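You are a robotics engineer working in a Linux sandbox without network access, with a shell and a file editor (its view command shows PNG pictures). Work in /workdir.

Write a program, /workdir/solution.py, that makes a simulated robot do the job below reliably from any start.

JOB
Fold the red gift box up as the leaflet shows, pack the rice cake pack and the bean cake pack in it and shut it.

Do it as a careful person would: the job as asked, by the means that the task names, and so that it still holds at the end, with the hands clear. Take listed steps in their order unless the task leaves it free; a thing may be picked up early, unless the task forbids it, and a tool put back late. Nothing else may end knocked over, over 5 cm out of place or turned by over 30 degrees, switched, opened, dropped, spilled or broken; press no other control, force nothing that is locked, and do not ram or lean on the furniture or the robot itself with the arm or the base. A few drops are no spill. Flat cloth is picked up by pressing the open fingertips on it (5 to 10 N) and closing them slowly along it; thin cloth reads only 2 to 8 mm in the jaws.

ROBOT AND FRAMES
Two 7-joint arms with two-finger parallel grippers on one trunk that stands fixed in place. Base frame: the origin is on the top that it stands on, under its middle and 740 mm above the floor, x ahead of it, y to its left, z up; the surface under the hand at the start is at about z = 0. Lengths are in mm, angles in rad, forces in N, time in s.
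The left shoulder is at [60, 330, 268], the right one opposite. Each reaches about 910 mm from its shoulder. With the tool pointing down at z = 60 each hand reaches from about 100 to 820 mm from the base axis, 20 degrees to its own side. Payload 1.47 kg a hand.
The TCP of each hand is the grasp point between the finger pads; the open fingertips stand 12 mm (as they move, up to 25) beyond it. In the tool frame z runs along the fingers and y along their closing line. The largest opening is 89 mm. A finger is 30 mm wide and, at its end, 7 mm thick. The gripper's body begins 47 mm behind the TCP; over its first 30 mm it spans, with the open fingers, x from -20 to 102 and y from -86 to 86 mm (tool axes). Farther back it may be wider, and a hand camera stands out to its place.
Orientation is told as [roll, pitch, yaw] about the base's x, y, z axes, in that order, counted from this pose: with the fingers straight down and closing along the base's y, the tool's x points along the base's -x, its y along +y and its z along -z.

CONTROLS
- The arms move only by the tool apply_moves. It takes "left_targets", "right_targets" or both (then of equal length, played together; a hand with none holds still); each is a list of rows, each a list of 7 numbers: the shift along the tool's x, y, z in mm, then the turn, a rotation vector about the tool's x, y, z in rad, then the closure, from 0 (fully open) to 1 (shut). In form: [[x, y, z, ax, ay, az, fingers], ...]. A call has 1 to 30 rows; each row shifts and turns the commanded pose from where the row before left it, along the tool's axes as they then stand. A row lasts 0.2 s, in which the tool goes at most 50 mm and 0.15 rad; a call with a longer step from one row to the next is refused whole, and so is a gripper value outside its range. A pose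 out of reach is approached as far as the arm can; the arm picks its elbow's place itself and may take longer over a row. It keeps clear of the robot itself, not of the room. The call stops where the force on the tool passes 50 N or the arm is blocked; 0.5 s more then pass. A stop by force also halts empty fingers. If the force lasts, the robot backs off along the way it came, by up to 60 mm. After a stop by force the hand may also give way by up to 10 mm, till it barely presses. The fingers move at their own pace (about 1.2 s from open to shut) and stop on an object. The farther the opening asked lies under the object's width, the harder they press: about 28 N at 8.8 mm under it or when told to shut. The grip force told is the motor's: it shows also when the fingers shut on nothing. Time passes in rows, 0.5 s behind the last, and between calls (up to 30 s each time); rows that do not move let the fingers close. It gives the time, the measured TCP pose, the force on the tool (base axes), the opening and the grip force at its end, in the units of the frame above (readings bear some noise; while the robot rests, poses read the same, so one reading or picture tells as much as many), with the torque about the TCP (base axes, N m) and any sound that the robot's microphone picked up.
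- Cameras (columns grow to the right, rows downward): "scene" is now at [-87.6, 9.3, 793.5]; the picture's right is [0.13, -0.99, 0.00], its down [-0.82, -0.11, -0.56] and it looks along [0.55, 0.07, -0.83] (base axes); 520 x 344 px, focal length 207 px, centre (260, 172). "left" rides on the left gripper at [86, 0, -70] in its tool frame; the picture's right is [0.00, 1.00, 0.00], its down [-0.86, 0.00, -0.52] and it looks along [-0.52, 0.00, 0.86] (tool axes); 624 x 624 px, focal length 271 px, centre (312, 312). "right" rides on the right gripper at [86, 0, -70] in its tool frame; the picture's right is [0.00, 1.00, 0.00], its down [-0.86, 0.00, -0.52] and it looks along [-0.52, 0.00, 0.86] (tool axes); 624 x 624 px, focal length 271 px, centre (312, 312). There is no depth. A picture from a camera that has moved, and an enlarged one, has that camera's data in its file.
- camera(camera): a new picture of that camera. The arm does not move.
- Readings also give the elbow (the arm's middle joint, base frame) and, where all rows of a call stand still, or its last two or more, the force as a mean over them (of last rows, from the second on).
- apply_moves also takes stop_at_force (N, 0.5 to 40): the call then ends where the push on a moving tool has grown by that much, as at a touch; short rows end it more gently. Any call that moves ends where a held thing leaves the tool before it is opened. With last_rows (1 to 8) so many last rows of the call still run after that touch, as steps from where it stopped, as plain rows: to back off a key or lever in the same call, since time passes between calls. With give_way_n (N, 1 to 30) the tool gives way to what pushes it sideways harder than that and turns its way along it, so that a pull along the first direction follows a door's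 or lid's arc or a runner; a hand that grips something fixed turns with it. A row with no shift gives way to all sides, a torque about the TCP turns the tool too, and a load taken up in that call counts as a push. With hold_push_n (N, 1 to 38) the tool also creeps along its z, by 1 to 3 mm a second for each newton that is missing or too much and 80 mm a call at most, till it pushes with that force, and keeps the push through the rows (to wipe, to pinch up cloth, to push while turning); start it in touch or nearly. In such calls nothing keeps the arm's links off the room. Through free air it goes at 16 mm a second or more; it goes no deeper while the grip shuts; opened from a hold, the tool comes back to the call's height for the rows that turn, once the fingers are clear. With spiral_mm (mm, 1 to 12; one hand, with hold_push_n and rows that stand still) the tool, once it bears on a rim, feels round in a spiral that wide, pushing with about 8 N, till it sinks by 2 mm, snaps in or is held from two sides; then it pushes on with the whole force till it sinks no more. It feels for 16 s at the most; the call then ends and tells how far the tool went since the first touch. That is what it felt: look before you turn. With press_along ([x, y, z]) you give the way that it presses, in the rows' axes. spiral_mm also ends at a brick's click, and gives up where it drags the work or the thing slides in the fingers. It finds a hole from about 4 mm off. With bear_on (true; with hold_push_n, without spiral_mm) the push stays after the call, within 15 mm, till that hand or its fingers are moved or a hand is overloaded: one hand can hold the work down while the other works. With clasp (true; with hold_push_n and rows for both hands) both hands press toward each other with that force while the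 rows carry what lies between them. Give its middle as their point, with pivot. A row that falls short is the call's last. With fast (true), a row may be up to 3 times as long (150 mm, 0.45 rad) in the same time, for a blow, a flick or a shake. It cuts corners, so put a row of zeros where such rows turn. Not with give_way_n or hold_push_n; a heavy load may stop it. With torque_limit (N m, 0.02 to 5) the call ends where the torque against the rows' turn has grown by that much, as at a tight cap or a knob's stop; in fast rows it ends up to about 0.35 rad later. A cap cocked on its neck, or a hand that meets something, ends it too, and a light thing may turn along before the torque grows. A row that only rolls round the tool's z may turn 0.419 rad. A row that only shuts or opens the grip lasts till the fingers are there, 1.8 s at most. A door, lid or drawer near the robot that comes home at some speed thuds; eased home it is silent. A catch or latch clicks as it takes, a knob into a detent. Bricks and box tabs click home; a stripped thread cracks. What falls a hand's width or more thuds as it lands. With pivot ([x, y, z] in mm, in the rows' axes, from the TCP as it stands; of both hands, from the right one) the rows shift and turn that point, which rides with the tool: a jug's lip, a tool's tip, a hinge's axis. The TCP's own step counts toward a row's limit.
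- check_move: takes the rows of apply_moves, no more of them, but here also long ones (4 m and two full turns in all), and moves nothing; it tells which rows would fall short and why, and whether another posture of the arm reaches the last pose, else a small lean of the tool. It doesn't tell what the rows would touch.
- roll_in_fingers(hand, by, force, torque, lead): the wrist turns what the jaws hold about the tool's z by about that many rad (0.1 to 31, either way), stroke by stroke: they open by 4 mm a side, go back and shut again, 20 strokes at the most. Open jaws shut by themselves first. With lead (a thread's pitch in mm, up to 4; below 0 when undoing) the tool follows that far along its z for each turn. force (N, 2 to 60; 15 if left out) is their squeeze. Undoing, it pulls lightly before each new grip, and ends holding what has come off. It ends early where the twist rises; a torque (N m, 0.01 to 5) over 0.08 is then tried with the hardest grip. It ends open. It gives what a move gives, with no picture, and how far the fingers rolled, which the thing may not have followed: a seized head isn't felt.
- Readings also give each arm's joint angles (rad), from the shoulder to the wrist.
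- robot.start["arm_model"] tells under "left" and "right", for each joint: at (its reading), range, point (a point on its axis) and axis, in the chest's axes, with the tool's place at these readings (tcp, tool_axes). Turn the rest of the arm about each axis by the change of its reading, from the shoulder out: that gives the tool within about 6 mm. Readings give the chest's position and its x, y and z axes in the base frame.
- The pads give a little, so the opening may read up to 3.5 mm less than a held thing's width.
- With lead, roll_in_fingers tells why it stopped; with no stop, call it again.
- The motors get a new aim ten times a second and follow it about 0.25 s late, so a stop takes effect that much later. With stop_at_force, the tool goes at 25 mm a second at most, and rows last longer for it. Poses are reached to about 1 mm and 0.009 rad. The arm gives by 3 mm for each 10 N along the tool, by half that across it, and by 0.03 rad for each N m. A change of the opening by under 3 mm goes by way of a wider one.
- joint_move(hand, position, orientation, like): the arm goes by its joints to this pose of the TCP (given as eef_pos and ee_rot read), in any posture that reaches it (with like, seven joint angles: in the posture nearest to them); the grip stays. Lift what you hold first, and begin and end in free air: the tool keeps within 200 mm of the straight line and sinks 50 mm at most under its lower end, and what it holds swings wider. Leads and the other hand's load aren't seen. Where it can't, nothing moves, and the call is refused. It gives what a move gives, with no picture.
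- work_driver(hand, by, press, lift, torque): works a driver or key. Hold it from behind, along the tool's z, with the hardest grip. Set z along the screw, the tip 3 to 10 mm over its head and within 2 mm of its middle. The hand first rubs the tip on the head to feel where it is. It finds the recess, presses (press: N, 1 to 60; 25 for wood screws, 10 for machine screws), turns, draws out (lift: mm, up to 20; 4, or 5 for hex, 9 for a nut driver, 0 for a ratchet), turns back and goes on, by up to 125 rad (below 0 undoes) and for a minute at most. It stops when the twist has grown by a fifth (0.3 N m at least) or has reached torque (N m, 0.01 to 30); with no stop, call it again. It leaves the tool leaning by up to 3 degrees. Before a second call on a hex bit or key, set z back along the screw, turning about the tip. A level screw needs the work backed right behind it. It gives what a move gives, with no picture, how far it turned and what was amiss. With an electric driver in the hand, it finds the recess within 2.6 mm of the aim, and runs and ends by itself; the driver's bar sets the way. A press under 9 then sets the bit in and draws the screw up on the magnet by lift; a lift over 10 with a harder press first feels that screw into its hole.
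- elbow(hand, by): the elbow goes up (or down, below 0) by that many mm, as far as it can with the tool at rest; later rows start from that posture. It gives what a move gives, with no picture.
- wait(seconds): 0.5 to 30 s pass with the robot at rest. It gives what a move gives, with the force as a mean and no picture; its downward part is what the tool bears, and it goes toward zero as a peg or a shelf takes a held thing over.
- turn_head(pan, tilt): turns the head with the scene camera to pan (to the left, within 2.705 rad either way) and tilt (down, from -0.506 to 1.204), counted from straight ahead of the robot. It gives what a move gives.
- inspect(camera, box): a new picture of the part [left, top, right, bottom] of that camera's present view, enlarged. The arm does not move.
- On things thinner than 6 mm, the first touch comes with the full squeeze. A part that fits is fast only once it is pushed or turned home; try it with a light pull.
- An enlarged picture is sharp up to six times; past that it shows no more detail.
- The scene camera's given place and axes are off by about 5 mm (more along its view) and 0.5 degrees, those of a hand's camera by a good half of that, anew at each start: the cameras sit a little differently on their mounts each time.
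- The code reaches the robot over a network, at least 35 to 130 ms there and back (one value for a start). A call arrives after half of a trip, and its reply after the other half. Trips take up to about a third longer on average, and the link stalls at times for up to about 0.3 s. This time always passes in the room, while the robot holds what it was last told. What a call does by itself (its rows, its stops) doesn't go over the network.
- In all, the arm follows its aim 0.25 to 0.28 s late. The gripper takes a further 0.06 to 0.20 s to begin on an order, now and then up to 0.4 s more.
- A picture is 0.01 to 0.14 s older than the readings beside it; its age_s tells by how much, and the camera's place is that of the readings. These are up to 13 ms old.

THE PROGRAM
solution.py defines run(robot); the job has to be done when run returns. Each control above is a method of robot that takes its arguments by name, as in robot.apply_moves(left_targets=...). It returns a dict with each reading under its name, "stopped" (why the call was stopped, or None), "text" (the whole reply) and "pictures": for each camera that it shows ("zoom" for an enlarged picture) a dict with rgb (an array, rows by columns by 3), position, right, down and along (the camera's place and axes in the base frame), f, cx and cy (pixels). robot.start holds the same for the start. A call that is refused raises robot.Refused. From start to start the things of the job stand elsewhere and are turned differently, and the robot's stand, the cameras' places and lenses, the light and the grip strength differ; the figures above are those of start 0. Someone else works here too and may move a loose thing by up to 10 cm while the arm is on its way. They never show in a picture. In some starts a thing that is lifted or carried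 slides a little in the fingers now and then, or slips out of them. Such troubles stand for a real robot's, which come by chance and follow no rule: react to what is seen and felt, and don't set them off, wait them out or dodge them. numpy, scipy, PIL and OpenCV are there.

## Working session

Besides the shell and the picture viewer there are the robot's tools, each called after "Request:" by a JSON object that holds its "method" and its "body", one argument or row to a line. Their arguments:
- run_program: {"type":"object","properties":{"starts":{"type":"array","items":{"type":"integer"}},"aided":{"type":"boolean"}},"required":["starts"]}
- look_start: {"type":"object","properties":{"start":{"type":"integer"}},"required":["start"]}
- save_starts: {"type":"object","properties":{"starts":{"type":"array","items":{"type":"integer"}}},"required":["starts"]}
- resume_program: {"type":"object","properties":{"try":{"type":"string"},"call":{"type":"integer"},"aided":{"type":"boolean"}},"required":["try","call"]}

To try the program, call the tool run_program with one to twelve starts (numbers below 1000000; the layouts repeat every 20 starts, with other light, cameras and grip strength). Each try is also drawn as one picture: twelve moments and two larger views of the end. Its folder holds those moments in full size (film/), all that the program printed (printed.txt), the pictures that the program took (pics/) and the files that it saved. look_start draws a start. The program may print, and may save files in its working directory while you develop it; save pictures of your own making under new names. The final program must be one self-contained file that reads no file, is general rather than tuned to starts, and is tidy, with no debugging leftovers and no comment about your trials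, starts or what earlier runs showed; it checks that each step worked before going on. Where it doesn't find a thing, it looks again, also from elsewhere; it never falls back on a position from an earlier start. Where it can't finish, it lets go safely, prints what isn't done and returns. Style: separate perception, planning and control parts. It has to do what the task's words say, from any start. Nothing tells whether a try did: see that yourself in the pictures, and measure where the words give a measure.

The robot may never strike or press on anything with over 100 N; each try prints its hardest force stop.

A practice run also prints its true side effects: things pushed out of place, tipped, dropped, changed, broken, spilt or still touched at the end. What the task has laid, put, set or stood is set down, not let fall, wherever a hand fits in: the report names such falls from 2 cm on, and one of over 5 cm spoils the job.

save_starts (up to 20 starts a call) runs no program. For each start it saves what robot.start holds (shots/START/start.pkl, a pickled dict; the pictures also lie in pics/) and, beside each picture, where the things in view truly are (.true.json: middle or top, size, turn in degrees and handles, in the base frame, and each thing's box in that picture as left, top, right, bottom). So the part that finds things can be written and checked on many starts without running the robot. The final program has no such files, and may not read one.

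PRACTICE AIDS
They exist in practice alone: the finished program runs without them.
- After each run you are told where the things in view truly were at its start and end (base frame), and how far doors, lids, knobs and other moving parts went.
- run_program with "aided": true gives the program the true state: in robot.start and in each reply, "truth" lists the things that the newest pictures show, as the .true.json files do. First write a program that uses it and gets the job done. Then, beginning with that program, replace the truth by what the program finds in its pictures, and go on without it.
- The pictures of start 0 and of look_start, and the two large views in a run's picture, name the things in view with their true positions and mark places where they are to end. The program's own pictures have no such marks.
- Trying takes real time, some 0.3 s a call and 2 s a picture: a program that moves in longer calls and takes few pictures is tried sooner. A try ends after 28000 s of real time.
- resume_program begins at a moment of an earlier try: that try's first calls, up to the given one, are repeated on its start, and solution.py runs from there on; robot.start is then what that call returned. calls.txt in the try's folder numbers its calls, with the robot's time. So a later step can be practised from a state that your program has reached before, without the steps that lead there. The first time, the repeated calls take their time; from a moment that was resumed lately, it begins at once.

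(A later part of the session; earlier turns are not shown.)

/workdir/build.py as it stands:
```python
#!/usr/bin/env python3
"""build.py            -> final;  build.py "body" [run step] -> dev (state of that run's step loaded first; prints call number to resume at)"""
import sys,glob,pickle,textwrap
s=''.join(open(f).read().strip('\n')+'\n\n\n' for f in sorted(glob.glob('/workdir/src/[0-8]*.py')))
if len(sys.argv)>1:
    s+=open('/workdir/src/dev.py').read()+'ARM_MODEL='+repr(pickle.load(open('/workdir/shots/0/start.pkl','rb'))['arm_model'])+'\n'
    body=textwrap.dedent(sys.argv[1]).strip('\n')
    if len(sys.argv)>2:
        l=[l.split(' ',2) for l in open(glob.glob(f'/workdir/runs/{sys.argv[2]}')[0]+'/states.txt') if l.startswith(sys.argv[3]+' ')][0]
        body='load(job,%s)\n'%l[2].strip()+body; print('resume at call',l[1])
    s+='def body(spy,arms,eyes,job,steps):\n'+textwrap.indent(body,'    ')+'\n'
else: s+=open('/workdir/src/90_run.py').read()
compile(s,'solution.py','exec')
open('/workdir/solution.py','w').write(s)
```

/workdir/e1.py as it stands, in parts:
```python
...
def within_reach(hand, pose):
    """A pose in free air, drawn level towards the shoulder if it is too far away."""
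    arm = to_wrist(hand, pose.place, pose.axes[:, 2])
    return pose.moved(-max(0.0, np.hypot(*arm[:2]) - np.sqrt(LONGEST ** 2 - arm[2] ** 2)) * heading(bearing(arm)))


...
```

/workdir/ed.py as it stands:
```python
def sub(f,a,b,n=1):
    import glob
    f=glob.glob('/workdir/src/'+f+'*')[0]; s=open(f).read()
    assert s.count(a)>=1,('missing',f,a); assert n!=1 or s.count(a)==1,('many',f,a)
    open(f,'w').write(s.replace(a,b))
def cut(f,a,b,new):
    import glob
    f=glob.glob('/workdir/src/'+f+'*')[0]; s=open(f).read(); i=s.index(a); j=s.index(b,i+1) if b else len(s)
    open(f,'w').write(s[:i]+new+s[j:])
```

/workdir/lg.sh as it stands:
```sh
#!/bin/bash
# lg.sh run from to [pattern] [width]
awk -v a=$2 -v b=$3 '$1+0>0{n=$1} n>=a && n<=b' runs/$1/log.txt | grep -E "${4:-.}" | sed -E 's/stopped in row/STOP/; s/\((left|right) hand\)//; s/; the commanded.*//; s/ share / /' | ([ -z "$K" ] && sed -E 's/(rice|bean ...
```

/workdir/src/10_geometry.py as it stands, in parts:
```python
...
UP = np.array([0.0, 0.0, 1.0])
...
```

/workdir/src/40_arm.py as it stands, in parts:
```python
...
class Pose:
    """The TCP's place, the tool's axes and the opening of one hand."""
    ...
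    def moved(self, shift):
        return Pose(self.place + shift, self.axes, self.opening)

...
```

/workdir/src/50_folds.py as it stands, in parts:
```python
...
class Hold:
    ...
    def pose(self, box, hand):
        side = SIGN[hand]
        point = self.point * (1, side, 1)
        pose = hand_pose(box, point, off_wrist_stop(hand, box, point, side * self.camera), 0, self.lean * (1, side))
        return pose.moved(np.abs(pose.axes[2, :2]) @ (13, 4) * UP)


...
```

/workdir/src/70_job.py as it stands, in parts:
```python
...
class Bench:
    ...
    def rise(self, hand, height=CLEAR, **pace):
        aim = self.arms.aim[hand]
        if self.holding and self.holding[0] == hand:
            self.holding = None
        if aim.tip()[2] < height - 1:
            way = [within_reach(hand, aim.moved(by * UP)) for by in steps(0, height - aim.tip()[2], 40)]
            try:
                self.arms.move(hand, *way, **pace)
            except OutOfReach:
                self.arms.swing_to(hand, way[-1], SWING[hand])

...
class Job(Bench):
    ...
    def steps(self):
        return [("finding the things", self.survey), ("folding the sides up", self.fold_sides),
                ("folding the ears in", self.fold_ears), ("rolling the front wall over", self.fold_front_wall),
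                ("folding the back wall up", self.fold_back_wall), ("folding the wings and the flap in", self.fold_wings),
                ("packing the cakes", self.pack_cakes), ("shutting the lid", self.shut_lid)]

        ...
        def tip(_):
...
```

```bash
cd /workdir; ./lg.sh 054_start26 20 75 "stroke|lock|LOOK|TROUB|wt=|click" 130
```

```text
23 350 stroke L 513,223,125 w81 F1,0,0 o6 e-2 
24 354 stroke L 468,231,80 w83 F2,2,1 o6 e-1 sL=81 feL=102 iw=63 wt=36 fw=83 feR=89
LOOK err -0.3,0.0,0.3 front wall 85/83 0.62 
28 356 stroke L 463,240,84 w72 F3,0,0 o6 e-1 sL=82 feL=90 iw=62 fw=87 feR=90 sR=91 box=410,174,3,y-6,t1
29 357 stroke L 463,242,77 w71 F3,2,3 o7 e-1 sL=80 feL=89 fw=84 feR=89 sR=90 box=411,174,2,y-7,t0
30 358 stroke L 462,239,73 w69 F1,4,8 o6 e-1 sL=81 feL=91 iw=80 wt=23 fw=86 box=411,173,2,y-7,t0
31 359 stroke L 462,238,73 w67 F-1,4,10 o6 e0 sL=82 feL=89 iw=94 wt=16 fw=87 box=412,173,2,y-7,t0
32 360 stroke L 461,237,66 w63 F0,1,2 o0 e0 sL=84 iw=87 wt=38 fw=88 feR=90 box=411,173,2,y-7,t0 STOP 2 : the held thing left the t
33 361 stroke L 462,236,67 w63 F1,3,1 o4 e0 wt=40 box=412,172,2,y-8,t0
34 363 stroke L 466,216,71 w38 F2,3,1 o6 e0 feL=93 iw=82 wt=42 fw=90 box=413,170,2,y-8,t0
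35 364 stroke L 470,221,67 w32 F0,-3,4 o5 e0 feL=91 iw=94 wt=41 box=413,173,2,y-8,t0
36 366 stroke L 473,221,64 w28 F0,-1,5 o5 e0 sL=85 feL=90 iw=102 fw=89
37 367 stroke L 475,221,62 w24 F0,-1,6 o4 e0 sL=86 iw=109 wt=44
38 368 stroke L 478,221,60 w18 F-1,-1,3 o4 e0 sL=87 iw=114 wt=50 fw=90 box=414,173,2,y-8,t0
39 370 stroke L 481,220,58 w10 F0,-2,2 o3 e0 sL=88 iw=121 wt=56
40 372 let_go R 372,91,48 w50 F0,0,0 o0 e-1 c155f iw=120 wt=58 box=414,175,2,y-8,t0
42 374 lock_front_wall R 460,94,102 w0 F1,1,0 o0 e0 c169f wt=59
43 375 lock_front_wall R 459,94,91 w0 F-2,-2,6 o0 e0 c164f iw=119 bw=-1
44 376 press R 459,94,91 w0 F-3,-1,8 o0 e0 c163f wt=60 box=414,175,2,y-8,t1
45 377 press R 459,94,91 w0 F-3,-3,11 o0 e0 c163f iw=118 wt=61
46 378 press R 459,94,90 w0 F-3,-3,15 o1 e0 c162f iw=113 wt=67 sR=89 box=414,175,2,y-8,t0
47 378 press R 459,94,90 w0 F-1,-2,16 o0 e0 c161f iw=111 bw=0 wt=69
48 379 press R 459,94,90 w0 F-2,-3,19 o0 e0 c161f iw=109 bw=-1 wt=71 sR=88
49 380 press R 459,94,89 w0 F-2,-4,21 o0 e0 c160f sL=89 iw=105 wt=76 sR=89
50 381 press R 458,94,89 w0 F-2,-3,21 o0 e0 c160f iw=101 wt=79
51 382 press R 458,94,89 w0 F-2,-1,22 o0 e0 c160f iw=100 bw=0 wt=80 heard: click, click
55 385 lock_front_wall L 482,221,58 w30 F0,0,0 o23 e0 iw=99 wt=81
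56 386 press R 458,94,88 w0 F-2,-2,27 o0 e0 c158f iw=97 bw=-1 wt=82
57 387 press R 458,94,88 w0 F-3,-1,29 o0 e-1 c158f iw=95 wt=85
58 387 press R 458,94,88 w0 F-2,-4,30 o0 e0 c158f iw=92 wt=88 box=414,175,2,y-8,t1
59 388 press R 458,94,87 w0 F0,-1,30 o-1 e0 c157f iw=91 wt=89 box=414,175,2,y-8,t0
60 389 press R 458,94,87 w0 F-1,-2,33 o0 e0 c157f wt=90
62 392 lock_front_wall R 457,94,87 w0 F0,-1,32 o0 e0 c157f iw=90
64 395 rise R 447,86,154 w0 F0,-1,1 o0 e-1 c182u iw=91 wt=89 box=404,168,2,y-8,t0
LOOK err 0.6,-0.5,-0.0 front wall 91/90 0.80 
```

```bash
cd /workdir; export OMP_NUM_THREADS=1 OPENBLAS_NUM_THREADS=1
python3 - <<'E'
from ed import *
sub('70','''            way = [within_reach(hand, aim.moved(by * UP)) for by in steps(0, height - aim.tip()[2], 40)]
''','''            eased = Pose(self.arms.pose(hand).place, aim.axes, aim.opening)
            way = [eased] + [within_reach(hand, eased.moved(by * UP)) for by in steps(0, height - aim.tip()[2], 40)]
''')
E
./build.py "steps()"
```

```text
(no output)
```

Request:
{"method": "run_program", "body": {
  "starts": [20,21,24,25,26,29,32,33,34,36,37,38],
  "aided": true
}}

```text
start 20: the program ran to its end; ended at 708 s after 570 calls; force stops 0; side effects: none; picture: runs/055_start20/film.png
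truly, at the start (base frame, mm): red gift box middle [276.0, 161.0, 2.0], turned 95.0 degrees; rice cake pack middle [721.0, 221.0, 17.0], turned 136.0 degrees; red gift box inside top [275.0, 161.0, 3.0], turned 95.0 degrees; bean cake pack middle [652.0, 149.0, 17.0], turned 136.0 degrees; leaflet middle [275.0, -108.0, 133.0], turned -179.0 degrees; red gift box left front ear middle [376.0, 52.0, 2.0], turned to -0.0 degrees (shut 90.0, open 0.0); red gift box right front ear middle [357.0, 285.0, 2.0], turned to -0.0 degrees (shut 90.0, open 0.0); red gift box left side middle [286.0, 44.0, 2.0], turned to -0.0 degrees (shut 90.0, open 0.0); red gift box right side middle [267.0, 278.0, 2.0], turned to -0.0 degrees (shut 90.0, open 0.0); red gift box left back ear middle [196.0, 37.0, 2.0], turned to 0.0 degrees (shut 90.0, open 0.0); red gift box wall top middle [405.0, 171.0, 2.0], turned to -0.0 degrees (shut 90.0, open 0.0); red gift box front wall middle [371.0, 169.0, 2.0], turned to -0.0 degrees (shut 90.0, open 0.0); red gift box inner wall middle [438.0, 174.0, 2.0], turned to -0.0 degrees (shut 90.0, open 0.0); red gift box right back ear middle [177.0, 270.0, 2.0], turned to 0.0 degrees (shut 90.0, open 0.0); red gift box back wall middle [182.0, 153.0, 2.0], turned to -0.0 degrees (shut 90.0, open 0.0); red gift box left lid wing middle [98.0, 42.0, 2.0], turned to 0.0 degrees (shut 90.0, open 0.0)
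truly, at the end (base frame, mm): red gift box middle [437.0, 176.0, 2.0], turned 91.0 degrees; red gift box left lid wing middle [434.0, 95.0, 38.0], turned to 93.5 degrees (shut 90.0, open 0.0); red gift box right lid wing middle [430.0, 256.0, 38.0], turned to 93.9 degrees (shut 90.0, open 0.0); red gift box left side middle [439.0, 89.0, 32.0], turned to 89.7 degrees (shut 90.0, open 0.0); red gift box right side middle [435.0, 263.0, 32.0], turned to 89.9 degrees (shut 90.0, open 0.0); red gift box left front ear middle [500.0, 120.0, 32.0], turned to 89.6 degrees (shut 90.0, open 0.0); red gift box wall top middle [498.0, 178.0, 63.0], turned to 88.1 degrees (shut 90.0, open 0.0); red gift box lid middle [430.0, 176.0, 60.0], turned to 94.2 degrees (shut 90.0, open 0.0); red gift box left back ear middle [378.0, 117.0, 32.0], turned to 89.5 degrees (shut 90.0, open 0.0); red gift box inner wall middle [494.0, 177.0, 33.0], turned to 91.2 degrees (shut 90.0, open 0.0); red gift box lid flap middle [490.0, 177.0, 32.0], turned to 85.6 degrees (shut 90.0, open 0.0); red gift box front wall middle [502.0, 178.0, 32.0], turned to 89.5 degrees (shut 90.0, open 0.0); red gift box back wall middle [372.0, 175.0, 32.0], turned to 88.1 degrees (shut 90.0, open 0.0); leaflet middle [275.0, -108.0, 133.0], turned -179.0 degrees; bamboo board middle [687.0, 185.0, 6.0], turned 136.0 degrees; racket charging dock middle [840.0, -230.0, 301.0], turned -90.0 degrees
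truly, parts that move: red gift box left front ear turns from 90 (shut) to 0 (open) degrees: -0 at the start, -6.6 to 157.3 on the way, 89.6 at the end; red gift box right front ear turns from 90 (shut) to 0 (open) degrees: -0 at the start, -4.9 to 159.1 on the way, 89.6 at the end; red gift box left side turns from 90 (shut) to 0 (open) degrees: -0 at the start, -0 to 138 on the way, 89.7 at the end; red gift box right side turns from 90 (shut) to 0 (open) degrees: -0 at the start, -0 to 137.2 on the way, 89.9 at the end; red gift box left back ear turns from 90 (shut) to 0 (open) degrees: 0 at the start, -6.5 to 156.7 on the way, 89.5 at the end; red gift box wall top turns from 90 (shut) to 0 (open) degrees: -0 at the start, -0 to 90.4 on the way, 88.1 at the end; red gift box front wall turns from 90 (shut) to 0 (open) degrees: -0 at the start, -0 to 90.4 on the way, 89.5 at the end; red gift box inner wall turns from 90 (shut) to 0 (open) degrees: -0 at the start, -0 to 117.8 on the way, 91.2 at the end
DONE 570

start 21: the program ran to its end; ended at 689 s after 555 calls; force stops 0; side effects: none; picture: runs/055_start21/film.png
truly, at the start (base frame, mm): red gift box middle [294.0, 168.0, 2.0], turned 95.0 degrees; rice cake pack middle [631.0, 221.0, 17.0], turned -56.0 degrees; red gift box inside top [292.0, 168.0, 3.0], turned 95.0 degrees; bean cake pack middle [713.0, 278.0, 17.0], turned -56.0 degrees; red gift box right front ear middle [373.0, 293.0, 2.0], turned to -0.0 degrees (shut 90.0, open 0.0); red gift box left front ear middle [394.0, 60.0, 2.0], turned to -0.0 degrees (shut 90.0, open 0.0); red gift box right side middle [284.0, 285.0, 2.0], turned to -0.0 degrees (shut 90.0, open 0.0); racket charging dock middle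 [840.0, -230.0, 301.0], turned -90.0 degrees; leaflet middle [283.0, -90.0, 133.0], turned -174.0 degrees; red gift box inner wall middle [455.0, 183.0, 2.0], turned to -0.0 degrees (shut 90.0, open 0.0); red gift box wall top middle [422.0, 180.0, 2.0], turned to -0.0 degrees (shut 90.0, open 0.0); red gift box front wall middle [388.0, 177.0, 2.0], turned to -0.0 degrees (shut 90.0, open 0.0); red gift box left side middle [304.0, 52.0, 2.0], turned to -0.0 degrees (shut 90.0, open 0.0); bamboo board middle [672.0, 249.0, 6.0], turned -56.0 degrees; red gift box right back ear middle [194.0, 277.0, 2.0], turned to 0.0 degrees (shut 90.0, open 0.0); mosquito racket middle [840.0, -230.0, 509.0], turned -90.0 degrees
truly, at the end (base frame, mm): red gift box middle [415.0, 194.0, 2.0], turned 95.0 degrees; red gift box left lid wing middle [418.0, 113.0, 41.0], turned to 92.7 degrees (shut 90.0, open 0.0); red gift box right lid wing middle [403.0, 273.0, 41.0], turned to 94.0 degrees (shut 90.0, open 0.0); red gift box left side middle [423.0, 107.0, 32.0], turned to 89.3 degrees (shut 90.0, open 0.0); red gift box right side middle [407.0, 280.0, 32.0], turned to 89.7 degrees (shut 90.0, open 0.0); red gift box left front ear middle [481.0, 142.0, 32.0], turned to 89.6 degrees (shut 90.0, open 0.0); red gift box wall top middle [476.0, 199.0, 63.0], turned to 90.1 degrees (shut 90.0, open 0.0); red gift box lid middle [408.0, 193.0, 63.0], turned to 91.9 degrees (shut 90.0, open 0.0); red gift box left back ear middle [360.0, 131.0, 32.0], turned to 89.5 degrees (shut 90.0, open 0.0); red gift box lid flap middle [467.0, 199.0, 37.0], turned to 87.9 degrees (shut 90.0, open 0.0); red gift box inner wall middle [472.0, 199.0, 32.0], turned to 89.3 degrees (shut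 90.0, open 0.0); red gift box front wall middle [479.0, 200.0, 32.0], turned to 89.5 degrees (shut 90.0, open 0.0); red gift box back wall middle [350.0, 187.0, 32.0], turned to 87.9 degrees (shut 90.0, open 0.0); leaflet middle [283.0, -90.0, 133.0], turned -174.0 degrees; bamboo board middle [672.0, 249.0, 6.0], turned -56.0 degrees
truly, parts that move: red gift box right front ear turns from 90 (shut) to 0 (open) degrees: -0 at the start, -5.4 to 159 on the way, 89.6 at the end; red gift box left front ear turns from 90 (shut) to 0 (open) degrees: -0 at the start, -5.6 to 157.1 on the way, 89.6 at the end; red gift box right side turns from 90 (shut) to 0 (open) degrees: -0 at the start, -0 to 137.5 on the way, 89.7 at the end; red gift box inner wall turns from 90 (shut) to 0 (open) degrees: -0 at the start, -0 to 111.7 on the way, 89.3 at the end; red gift box wall top turns from 90 (shut) to 0 (open) degrees: -0 at the start, -0 to 91 on the way, 90.1 at the end; red gift box front wall turns from 90 (shut) to 0 (open) degrees: -0 at the start, -0 to 90.4 on the way, 89.5 at the end; red gift box left side turns from 90 (shut) to 0 (open) degrees: -0 at the start, -0 to 137.5 on the way, 89.3 at the end; red gift box right back ear turns from 90 (shut) to 0 (open) degrees: 0 at the start, -5.4 to 160.2 on the way, 89.5 at the end
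DONE 555

start 24: the program ran to its end; ended at 660 s after 546 calls; force stops 0; side effects: none; picture: runs/055_start24/film.png
truly, at the start (base frame, mm): red gift box middle [272.0, 161.0, 2.0], turned 75.0 degrees; rice cake pack middle [676.0, 144.0, 17.0], turned 170.0 degrees; red gift box inside top [270.0, 162.0, 3.0], turned 75.0 degrees; bean cake pack middle [658.0, 45.0, 17.0], turned 170.0 degrees; leaflet middle [312.0, -109.0, 133.0], turned 175.0 degrees; red gift box inner wall middle [428.0, 119.0, 2.0], turned to -0.0 degrees (shut 90.0, open 0.0); bamboo board middle [667.0, 95.0, 6.0], turned 170.0 degrees; red gift box wall top middle [396.0, 128.0, 2.0], turned to -0.0 degrees (shut 90.0, open 0.0); red gift box left front ear middle [329.0, 25.0, 2.0], turned to -0.0 degrees (shut 90.0, open 0.0); red gift box front wall middle [363.0, 137.0, 2.0], turned to -0.0 degrees (shut 90.0, open 0.0); red gift box right front ear middle [389.0, 251.0, 2.0], turned to -0.0 degrees (shut 90.0, open 0.0); red gift box right side middle [302.0, 275.0, 2.0], turned to -0.0 degrees (shut 90.0, open 0.0); racket charging dock middle [840.0, -230.0, 301.0], turned -90.0 degrees; red gift box left side middle [241.0, 48.0, 2.0], turned to -0.0 degrees (shut 90.0, open 0.0); red gift box right back ear middle [215.0, 298.0, 2.0], turned to 0.0 degrees (shut 90.0, open 0.0); red gift box back wall middle [180.0, 186.0, 2.0], turned to -0.0 degrees (shut 90.0, open 0.0)
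truly, at the end (base frame, mm): red gift box middle [466.0, 167.0, 2.0], turned 86.0 degrees; red gift box left lid wing middle [456.0, 86.0, 39.0], turned to 92.2 degrees (shut 90.0, open 0.0); red gift box right lid wing middle [468.0, 247.0, 40.0], turned to 94.1 degrees (shut 90.0, open 0.0); red gift box left side middle [460.0, 80.0, 32.0], turned to 89.5 degrees (shut 90.0, open 0.0); red gift box right side middle [473.0, 253.0, 32.0], turned to 89.5 degrees (shut 90.0, open 0.0); red gift box left front ear middle [523.0, 105.0, 32.0], turned to 89.6 degrees (shut 90.0, open 0.0); red gift box wall top middle [527.0, 162.0, 63.0], turned to 89.4 degrees (shut 90.0, open 0.0); red gift box lid middle [459.0, 167.0, 61.0], turned to 93.1 degrees (shut 90.0, open 0.0); red gift box left back ear middle [401.0, 114.0, 32.0], turned to 89.5 degrees (shut 90.0, open 0.0); red gift box lid flap middle [519.0, 163.0, 34.0], turned to 86.8 degrees (shut 90.0, open 0.0); red gift box inner wall middle [523.0, 163.0, 32.0], turned to 90.0 degrees (shut 90.0, open 0.0); red gift box front wall middle [531.0, 162.0, 32.0], turned to 89.5 degrees (shut 90.0, open 0.0); leaflet middle [312.0, -109.0, 133.0], turned 175.0 degrees; red gift box back wall middle [401.0, 172.0, 32.0], turned to 88.0 degrees (shut 90.0, open 0.0); bamboo board middle [667.0, 95.0, 6.0], turned 170.0 degrees; racket charging dock middle [840.0, -230.0, 301.0], turned -90.0 degrees
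truly, parts that move: red gift box inner wall turns from 90 (shut) to 0 (open) degrees: -0 at the start, -0 to 113.5 on the way, 90 at the end; red gift box wall top turns from 90 (shut) to 0 (open) degrees: -0 at the start, -0 to 90.8 on the way, 89.4 at the end; red gift box left front ear turns from 90 (shut) to 0 (open) degrees: -0 at the start, -2.6 to 156.9 on the way, 89.6 at the end; red gift box front wall turns from 90 (shut) to 0 (open) degrees: -0 at the start, -0 to 90.4 on the way, 89.5 at the end; red gift box right front ear turns from 90 (shut) to 0 (open) degrees: -0 at the start, -4.9 to 159.5 on the way, 89.6 at the end; red gift box right side turns from 90 (shut) to 0 (open) degrees: -0 at the start, -0 to 137.2 on the way, 89.5 at the end; red gift box left side turns from 90 (shut) to 0 (open) degrees: -0 at the start, -0 to 135.8 on the way, 89.5 at the end; red gift box right back ear turns from 90 (shut) to 0 (open) degrees: 0 at the start, -4.9 to 159.6 on the way, 89.5 at the end
DONE 546

start 25: the program ran to its end; ended at 710 s after 576 calls; force stops 0; side effects: none; picture: runs/055_start25/film.png
truly, at the start (base frame, mm): red gift box middle [302.0, 170.0, 2.0], turned 107.0 degrees; rice cake pack middle [665.0, 110.0, 17.0], turned -27.0 degrees; red gift box inside top [300.0, 169.0, 3.0], turned 107.0 degrees; bean cake pack middle [710.0, 199.0, 17.0], turned -27.0 degrees; leaflet middle [309.0, -106.0, 133.0], turned -165.0 degrees; red gift box right front ear middle [353.0, 308.0, 2.0], turned to -0.0 degrees (shut 90.0, open 0.0); red gift box left front ear middle [422.0, 85.0, 2.0], turned to -0.0 degrees (shut 90.0, open 0.0); red gift box inner wall middle [456.0, 218.0, 2.0], turned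 to -0.0 degrees (shut 90.0, open 0.0); red gift box left side middle [336.0, 58.0, 2.0], turned to -0.0 degrees (shut 90.0, open 0.0); red gift box wall top middle [425.0, 208.0, 2.0], turned to -0.0 degrees (shut 90.0, open 0.0); red gift box front wall middle [392.0, 198.0, 2.0], turned to -0.0 degrees (shut 90.0, open 0.0); red gift box left back ear middle [250.0, 31.0, 2.0], turned to 0.0 degrees (shut 90.0, open 0.0); red gift box right side middle [267.0, 281.0, 2.0], turned to -0.0 degrees (shut 90.0, open 0.0); bamboo board middle [688.0, 154.0, 6.0], turned -27.0 degrees; red gift box left lid wing middle [154.0, 15.0, 2.0], turned to 0.0 degrees (shut 90.0, open 0.0); red gift box back wall middle [211.0, 141.0, 2.0], turned to -0.0 degrees (shut 90.0, open 0.0)
truly, at the end (base frame, mm): red gift box middle [413.0, 154.0, 2.0], turned 88.0 degrees; red gift box left lid wing middle [405.0, 74.0, 39.0], turned to 93.1 degrees (shut 90.0, open 0.0); red gift box right lid wing middle [411.0, 235.0, 39.0], turned to 94.3 degrees (shut 90.0, open 0.0); red gift box left side middle [410.0, 67.0, 32.0], turned to 89.5 degrees (shut 90.0, open 0.0); red gift box right side middle [415.0, 241.0, 32.0], turned to 89.7 degrees (shut 90.0, open 0.0); red gift box left front ear middle [472.0, 95.0, 32.0], turned to 89.6 degrees (shut 90.0, open 0.0); red gift box wall top middle [473.0, 152.0, 63.0], turned to 88.2 degrees (shut 90.0, open 0.0); leaflet middle [309.0, -106.0, 133.0], turned -165.0 degrees; red gift box lid middle [405.0, 154.0, 61.0], turned to 93.5 degrees (shut 90.0, open 0.0); red gift box left back ear middle [350.0, 99.0, 32.0], turned to 89.5 degrees (shut 90.0, open 0.0); red gift box lid flap middle [465.0, 152.0, 33.0], turned to 86.4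 degrees (shut 90.0, open 0.0); red gift box inner wall middle [470.0, 152.0, 33.0], turned to 91.1 degrees (shut 90.0, open 0.0); red gift box front wall middle [477.0, 152.0, 32.0], turned to 89.5 degrees (shut 90.0, open 0.0); red gift box back wall middle [347.0, 156.0, 32.0], turned to 88.0 degrees (shut 90.0, open 0.0); bamboo board middle [688.0, 154.0, 6.0], turned -27.0 degrees
truly, parts that move: red gift box right front ear turns from 90 (shut) to 0 (open) degrees: -0 at the start, -5 to 159.9 on the way, 89.6 at the end; red gift box left front ear turns from 90 (shut) to 0 (open) degrees: -0 at the start, -4.5 to 155.5 on the way, 89.6 at the end; red gift box inner wall turns from 90 (shut) to 0 (open) degrees: -0 at the start, -0 to 121.6 on the way, 91.1 at the end; red gift box left side turns from 90 (shut) to 0 (open) degrees: -0 at the start, -0 to 137 on the way, 89.5 at the end; red gift box wall top turns from 90 (shut) to 0 (open) degrees: -0 at the start, -0 to 90.3 on the way, 88.2 at the end; red gift box front wall turns from 90 (shut) to 0 (open) degrees: -0 at the start, -0 to 90.4 on the way, 89.5 at the end; red gift box left back ear turns from 90 (shut) to 0 (open) degrees: 0 at the start, -4.5 to 158.4 on the way, 89.5 at the end; red gift box right side turns from 90 (shut) to 0 (open) degrees: -0 at the start, -0 to 137.2 on the way, 89.7 at the end
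DONE 576 493:the bean cake pack has left its place

start 26: the program ran to its end; ended at 655 s after 542 calls; force stops 0; side effects: none; picture: runs/055_start26/film.png
truly, at the start (base frame, mm): red gift box middle [426.0, 239.0, 2.0], turned 113.0 degrees; rice cake pack middle [820.0, 59.0, 17.0], turned 12.0 degrees; red gift box inside top [425.0, 239.0, 3.0], turned 113.0 degrees; bean cake pack middle [800.0, 157.0, 17.0], turned 12.0 degrees; leaflet middle [371.0, -128.0, 133.0], turned 172.0 degrees; red gift box right side middle [380.0, 347.0, 2.0], turned to -0.0 degrees (shut 90.0, open 0.0); red gift box right front ear middle [463.0, 382.0, 2.0], turned to -0.0 degrees (shut 90.0, open 0.0); red gift box right back ear middle [298.0, 311.0, 2.0], turned to 0.0 degrees (shut 90.0, open 0.0); red gift box front wall middle [514.0, 277.0, 2.0], turned to -0.0 degrees (shut 90.0, open 0.0); red gift box wall top middle [545.0, 290.0, 2.0], turned to 0.0 degrees (shut 90.0, open 0.0); red gift box back wall middle [339.0, 202.0, 2.0], turned to -0.0 degrees (shut 90.0, open 0.0); red gift box left back ear middle [390.0, 96.0, 2.0], turned to 0.0 degrees (shut 90.0, open 0.0); red gift box left lid wing middle [295.0, 70.0, 2.0], turned to 0.0 degrees (shut 90.0, open 0.0); red gift box inner wall middle [575.0, 303.0, 2.0], turned to 0.0 degrees (shut 90.0, open 0.0); red gift box right lid wing middle [213.0, 261.0, 2.0], turned to 0.0 degrees (shut 90.0, open 0.0); red gift box left side middle [473.0, 132.0, 2.0], turned to -0.0 degrees (shut 90.0, open 0.0)
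truly, at the end (base frame, mm): red gift box middle [463.0, 157.0, 2.0], turned 85.0 degrees; red gift box left lid wing middle [451.0, 78.0, 40.0], turned to 93.8 degrees (shut 90.0, open 0.0); red gift box right lid wing middle [467.0, 237.0, 40.0], turned to 94.9 degrees (shut 90.0, open 0.0); red gift box left side middle [455.0, 71.0, 32.0], turned to 89.4 degrees (shut 90.0, open 0.0); red gift box right side middle [472.0, 243.0, 32.0], turned to 91.0 degrees (shut 90.0, open 0.0); red gift box left front ear middle [518.0, 94.0, 32.0], turned to 89.6 degrees (shut 90.0, open 0.0); red gift box wall top middle [524.0, 151.0, 63.0], turned to 87.7 degrees (shut 90.0, open 0.0); leaflet middle [371.0, -128.0, 133.0], turned 172.0 degrees; red gift box lid middle [456.0, 158.0, 62.0], turned to 92.4 degrees (shut 90.0, open 0.0); red gift box left back ear middle [397.0, 106.0, 32.0], turned to 89.5 degrees (shut 90.0, open 0.0); red gift box lid flap middle [516.0, 152.0, 36.0], turned to 87.4 degrees (shut 90.0, open 0.0); red gift box inner wall middle [520.0, 152.0, 33.0], turned to 91.6 degrees (shut 90.0, open 0.0); red gift box front wall middle [527.0, 151.0, 32.0], turned to 89.6 degrees (shut 90.0, open 0.0); red gift box back wall middle [398.0, 164.0, 32.0], turned to 88.0 degrees (shut 90.0, open 0.0); bamboo board middle [810.0, 108.0, 6.0], turned 12.0 degrees
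truly, parts that move: red gift box right side turns from 90 (shut) to 0 (open) degrees: -0 at the start, -0 to 137.5 on the way, 91 at the end; red gift box right front ear turns from 90 (shut) to 0 (open) degrees: -0 at the start, -5.5 to 159.8 on the way, 89.6 at the end; red gift box right back ear turns from 90 (shut) to 0 (open) degrees: 0 at the start, -5.5 to 159 on the way, 89.5 at the end; red gift box front wall turns from 90 (shut) to 0 (open) degrees: -0 at the start, -0 to 90.4 on the way, 89.6 at the end; red gift box wall top turns from 90 (shut) to 0 (open) degrees: 0 at the start, 0 to 90.1 on the way, 87.7 at the end; red gift box back wall turns from 90 (shut) to 0 (open) degrees: -0 at the start, -0.7 to 90.4 on the way, 88 at the end; red gift box left back ear turns from 90 (shut) to 0 (open) degrees: 0 at the start, -5.3 to 155.6 on the way, 89.5 at the end; red gift box left lid wing turns from 90 (shut) to 0 (open) degrees: 0 at the start, 0 to 164.6 on the way, 93.8 at the end
DONE 542

start 29: the program ran to its end; ended at 666 s after 561 calls; force stops 0; side effects: none; picture: runs/055_start29/film.png
truly, at the start (base frame, mm): red gift box middle [316.0, 162.0, 2.0], turned 96.0 degrees; rice cake pack middle [705.0, 223.0, 17.0], turned 180.0 degrees; red gift box inside top [314.0, 162.0, 3.0], turned 96.0 degrees; bean cake pack middle [705.0, 123.0, 17.0], turned 180.0 degrees; red gift box left front ear middle [418.0, 55.0, 2.0], turned to -0.0 degrees (shut 90.0, open 0.0); leaflet middle [313.0, -99.0, 133.0], turned -175.0 degrees; red gift box left side middle [329.0, 45.0, 2.0], turned to -0.0 degrees (shut 90.0, open 0.0); red gift box inner wall middle [477.0, 180.0, 2.0], turned to -0.0 degrees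 (shut 90.0, open 0.0); red gift box wall top middle [444.0, 176.0, 2.0], turned to -0.0 degrees (shut 90.0, open 0.0); red gift box front wall middle [410.0, 172.0, 2.0], turned to -0.0 degrees (shut 90.0, open 0.0); red gift box right front ear middle [393.0, 288.0, 2.0], turned to -0.0 degrees (shut 90.0, open 0.0); red gift box right side middle [303.0, 278.0, 2.0], turned to -0.0 degrees (shut 90.0, open 0.0); red gift box left back ear middle [239.0, 36.0, 2.0], turned to 0.0 degrees (shut 90.0, open 0.0); bamboo board middle [705.0, 173.0, 6.0], turned 180.0 degrees; red gift box right back ear middle [214.0, 268.0, 2.0], turned to 0.0 degrees (shut 90.0, open 0.0); red gift box back wall middle [222.0, 152.0, 2.0], turned to -0.0 degrees (shut 90.0, open 0.0)
truly, at the end (base frame, mm): red gift box middle [421.0, 186.0, 2.0], turned 94.0 degrees; red gift box right lid wing middle [411.0, 266.0, 40.0], turned to 93.4 degrees (shut 90.0, open 0.0); red gift box left lid wing middle [423.0, 105.0, 40.0], turned to 92.8 degrees (shut 90.0, open 0.0); red gift box right side middle [415.0, 272.0, 32.0], turned to 89.7 degrees (shut 90.0, open 0.0); red gift box left side middle [428.0, 99.0, 32.0], turned to 89.4 degrees (shut 90.0, open 0.0); red gift box left front ear middle [487.0, 133.0, 32.0], turned to 89.6 degrees (shut 90.0, open 0.0); red gift box wall top middle [482.0, 190.0, 63.0], turned to 88.4 degrees (shut 90.0, open 0.0); red gift box lid middle [414.0, 185.0, 62.0], turned to 92.4 degrees (shut 90.0, open 0.0); red gift box left back ear middle [365.0, 124.0, 32.0], turned to 89.5 degrees (shut 90.0, open 0.0); red gift box lid flap middle [474.0, 190.0, 36.0], turned to 87.4 degrees (shut 90.0, open 0.0); red gift box inner wall middle [478.0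, 190.0, 33.0], turned to 90.9 degrees (shut 90.0, open 0.0); red gift box front wall middle [486.0, 191.0, 32.0], turned to 89.5 degrees (shut 90.0, open 0.0); leaflet middle [313.0, -99.0, 133.0], turned -175.0 degrees; red gift box back wall middle [356.0, 181.0, 32.0], turned to 88.0 degrees (shut 90.0, open 0.0); bamboo board middle [705.0, 173.0, 6.0], turned 180.0 degrees
truly, parts that move: red gift box left front ear turns from 90 (shut) to 0 (open) degrees: -0 at the start, -3.8 to 154.6 on the way, 89.6 at the end; red gift box left side turns from 90 (shut) to 0 (open) degrees: -0 at the start, -0 to 136.5 on the way, 89.4 at the end; red gift box inner wall turns from 90 (shut) to 0 (open) degrees: -0 at the start, -0 to 121 on the way, 90.9 at the end; red gift box wall top turns from 90 (shut) to 0 (open) degrees: -0 at the start, -0 to 91 on the way, 88.4 at the end; red gift box front wall turns from 90 (shut) to 0 (open) degrees: -0 at the start, -0 to 90.4 on the way, 89.5 at the end; red gift box right front ear turns from 90 (shut) to 0 (open) degrees: -0 at the start, -5.1 to 159.3 on the way, 89.6 at the end; red gift box right side turns from 90 (shut) to 0 (open) degrees: -0 at the start, -0 to 137.3 on the way, 89.7 at the end; red gift box left back ear turns from 90 (shut) to 0 (open) degrees: 0 at the start, -3.7 to 158.1 on the way, 89.5 at the end
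DONE 561

start 32: the program ran to its end; ended at 656 s after 534 calls; force stops 0; side effects: none; picture: runs/055_start32/film.png
truly, at the start (base frame, mm): red gift box middle [319.0, 161.0, 2.0], turned 70.0 degrees; rice cake pack middle [735.0, 50.0, 17.0], turned 152.0 degrees; red gift box inside top [317.0, 162.0, 3.0], turned 70.0 degrees; bean cake pack middle [688.0, -38.0, 17.0], turned 152.0 degrees; red gift box right front ear middle [443.0, 240.0, 2.0], turned to -0.0 degrees (shut 90.0, open 0.0); red gift box right side middle [359.0, 271.0, 2.0], turned to -0.0 degrees (shut 90.0, open 0.0); red gift box front wall middle [408.0, 129.0, 2.0], turned to -0.0 degrees (shut 90.0, open 0.0); red gift box wall top middle [440.0, 117.0, 2.0], turned to -0.0 degrees (shut 90.0, open 0.0); red gift box inner wall middle [471.0, 106.0, 2.0], turned to -0.0 degrees (shut 90.0, open 0.0); red gift box right back ear middle [274.0, 302.0, 2.0], turned to 0.0 degrees (shut 90.0, open 0.0); red gift box back wall middle [230.0, 194.0, 2.0], turned to -0.0 degrees (shut 90.0, open 0.0); red gift box left front ear middle [363.0, 20.0, 2.0], turned to -0.0 degrees (shut 90.0, open 0.0); red gift box left side middle [279.0, 51.0, 2.0], turned to -0.0 degrees (shut 90.0, open 0.0); red gift box right lid wing middle [178.0, 323.0, 2.0], turned to 0.0 degrees (shut 90.0, open 0.0); red gift box lid middle [146.0, 224.0, 2.0], turned to -0.0 degrees (shut 90.0, open 0.0); red gift box left back ear middle [194.0, 82.0, 2.0], turned to 0.0 degrees (shut 90.0, open 0.0)
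truly, at the end (base frame, mm): red gift box middle [452.0, 174.0, 2.0], turned 88.0 degrees; red gift box left lid wing middle [445.0, 93.0, 40.0], turned to 92.9 degrees (shut 90.0, open 0.0); red gift box right lid wing middle [451.0, 254.0, 40.0], turned to 93.9 degrees (shut 90.0, open 0.0); red gift box left side middle [449.0, 87.0, 32.0], turned to 89.4 degrees (shut 90.0, open 0.0); red gift box right side middle [456.0, 260.0, 32.0], turned to 89.8 degrees (shut 90.0, open 0.0); red gift box left front ear middle [511.0, 114.0, 32.0], turned to 89.6 degrees (shut 90.0, open 0.0); red gift box wall top middle [513.0, 171.0, 63.0], turned to 87.3 degrees (shut 90.0, open 0.0); red gift box lid middle [445.0, 174.0, 62.0], turned to 92.8 degrees (shut 90.0, open 0.0); red gift box left back ear middle [389.0, 119.0, 32.0], turned to 89.5 degrees (shut 90.0, open 0.0); red gift box lid flap middle [505.0, 172.0, 35.0], turned to 87.1 degrees (shut 90.0, open 0.0); red gift box inner wall middle [510.0, 172.0, 33.0], turned to 92.1 degrees (shut 90.0, open 0.0); red gift box front wall middle [517.0, 171.0, 32.0], turned to 89.5 degrees (shut 90.0, open 0.0); leaflet middle [318.0, -104.0, 133.0], turned 179.0 degrees; red gift box back wall middle [387.0, 176.0, 32.0], turned to 88.0 degrees (shut 90.0, open 0.0); bamboo board middle [712.0, 6.0, 6.0], turned 152.0 degrees
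truly, parts that move: red gift box right front ear turns from 90 (shut) to 0 (open) degrees: -0 at the start, -4.4 to 160.2 on the way, 89.6 at the end; red gift box right side turns from 90 (shut) to 0 (open) degrees: -0 at the start, -0 to 136.9 on the way, 89.8 at the end; red gift box front wall turns from 90 (shut) to 0 (open) degrees: -0 at the start, -0 to 90.4 on the way, 89.5 at the end; red gift box wall top turns from 90 (shut) to 0 (open) degrees: -0 at the start, -0 to 89.8 on the way, 87.3 at the end; red gift box inner wall turns from 90 (shut) to 0 (open) degrees: -0 at the start, -0 to 121.5 on the way, 92.1 at the end; red gift box right back ear turns from 90 (shut) to 0 (open) degrees: 0 at the start, -4.3 to 159.7 on the way, 89.5 at the end; red gift box back wall turns from 90 (shut) to 0 (open) degrees: -0 at the start, -0.9 to 90.4 on the way, 88 at the end; red gift box left front ear turns from 90 (shut) to 0 (open) degrees: -0 at the start, -3.4 to 157.2 on the way, 89.6 at the end
DONE 534

start 33: the program ran to its end; ended at 681 s after 598 calls; force stops 0; side effects: none; picture: runs/055_start33/film.png
truly, at the start (base frame, mm): red gift box middle [266.0, 154.0, 2.0], turned 98.0 degrees; rice cake pack middle [750.0, 118.0, 17.0], turned 53.0 degrees; red gift box inside top [265.0, 154.0, 3.0], turned 98.0 degrees; bean cake pack middle [670.0, 178.0, 17.0], turned 53.0 degrees; leaflet middle [294.0, -121.0, 133.0], turned -167.0 degrees; red gift box left front ear middle [373.0, 52.0, 2.0], turned to -0.0 degrees (shut 90.0, open 0.0); red gift box left side middle [284.0, 38.0, 2.0], turned to -0.0 degrees (shut 90.0, open 0.0); red gift box right front ear middle [338.0, 283.0, 2.0], turned to -0.0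 degrees (shut 90.0, open 0.0); red gift box inner wall middle [427.0, 178.0, 2.0], turned to -0.0 degrees (shut 90.0, open 0.0); red gift box wall top middle [394.0, 173.0, 2.0], turned to -0.0 degrees (shut 90.0, open 0.0); red gift box front wall middle [360.0, 168.0, 2.0], turned to -0.0 degrees (shut 90.0, open 0.0); red gift box right side middle [249.0, 270.0, 2.0], turned to -0.0 degrees (shut 90.0, open 0.0); red gift box left back ear middle [194.0, 25.0, 2.0], turned to 0.0 degrees (shut 90.0, open 0.0); red gift box right back ear middle [160.0, 257.0, 2.0], turned to 0.0 degrees (shut 90.0, open 0.0); bamboo board middle [710.0, 148.0, 6.0], turned 53.0 degrees; red gift box back wall middle [173.0, 140.0, 2.0], turned to -0.0 degrees (shut 90.0, open 0.0)
truly, at the end (base frame, mm): red gift box middle [421.0, 137.0, 2.0], turned 85.0 degrees; red gift box left lid wing middle [409.0, 57.0, 40.0], turned to 92.6 degrees (shut 90.0, open 0.0); red gift box right lid wing middle [424.0, 218.0, 41.0], turned to 94.0 degrees (shut 90.0, open 0.0); red gift box left side middle [412.0, 51.0, 32.0], turned to 89.3 degrees (shut 90.0, open 0.0); red gift box right side middle [429.0, 224.0, 32.0], turned to 89.7 degrees (shut 90.0, open 0.0); red gift box left front ear middle [476.0, 74.0, 32.0], turned to 89.6 degrees (shut 90.0, open 0.0); red gift box wall top middle [481.0, 131.0, 63.0], turned to 89.6 degrees (shut 90.0, open 0.0); red gift box lid middle [414.0, 138.0, 62.0], turned to 92.2 degrees (shut 90.0, open 0.0); leaflet middle [294.0, -121.0, 133.0], turned -167.0 degrees; red gift box left back ear middle [355.0, 86.0, 32.0], turned to 89.5 degrees (shut 90.0, open 0.0); red gift box lid flap middle [473.0, 132.0, 36.0], turned to 87.7 degrees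 (shut 90.0, open 0.0); red gift box inner wall middle [478.0, 132.0, 32.0], turned to 89.8 degrees (shut 90.0, open 0.0); red gift box front wall middle [485.0, 131.0, 32.0], turned to 89.5 degrees (shut 90.0, open 0.0); red gift box back wall middle [356.0, 143.0, 32.0], turned to 87.9 degrees (shut 90.0, open 0.0); bamboo board middle [710.0, 148.0, 6.0], turned 53.0 degrees
truly, parts that move: red gift box left front ear turns from 90 (shut) to 0 (open) degrees: -0 at the start, -4.4 to 155.5 on the way, 89.6 at the end; red gift box left side turns from 90 (shut) to 0 (open) degrees: -0 at the start, -0 to 136.9 on the way, 89.3 at the end; red gift box right front ear turns from 90 (shut) to 0 (open) degrees: -0 at the start, -4.1 to 158.9 on the way, 89.6 at the end; red gift box inner wall turns from 90 (shut) to 0 (open) degrees: -0 at the start, -0 to 112.3 on the way, 89.8 at the end; red gift box wall top turns from 90 (shut) to 0 (open) degrees: -0 at the start, -0 to 90.9 on the way, 89.6 at the end; red gift box front wall turns from 90 (shut) to 0 (open) degrees: -0 at the start, -0 to 90.4 on the way, 89.5 at the end; red gift box right side turns from 90 (shut) to 0 (open) degrees: -0 at the start, -0 to 136.7 on the way, 89.7 at the end; red gift box left back ear turns from 90 (shut) to 0 (open) degrees: 0 at the start, -4.4 to 157 on the way, 89.5 at the end
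DONE 594 24:a pose is out of reach 33:a pose is out of reach 42:a pose is out of reach

start 34: the program ran to its end; ended at 799 s after 661 calls; force stops 0; side effects: none; picture: runs/055_start34/film.png
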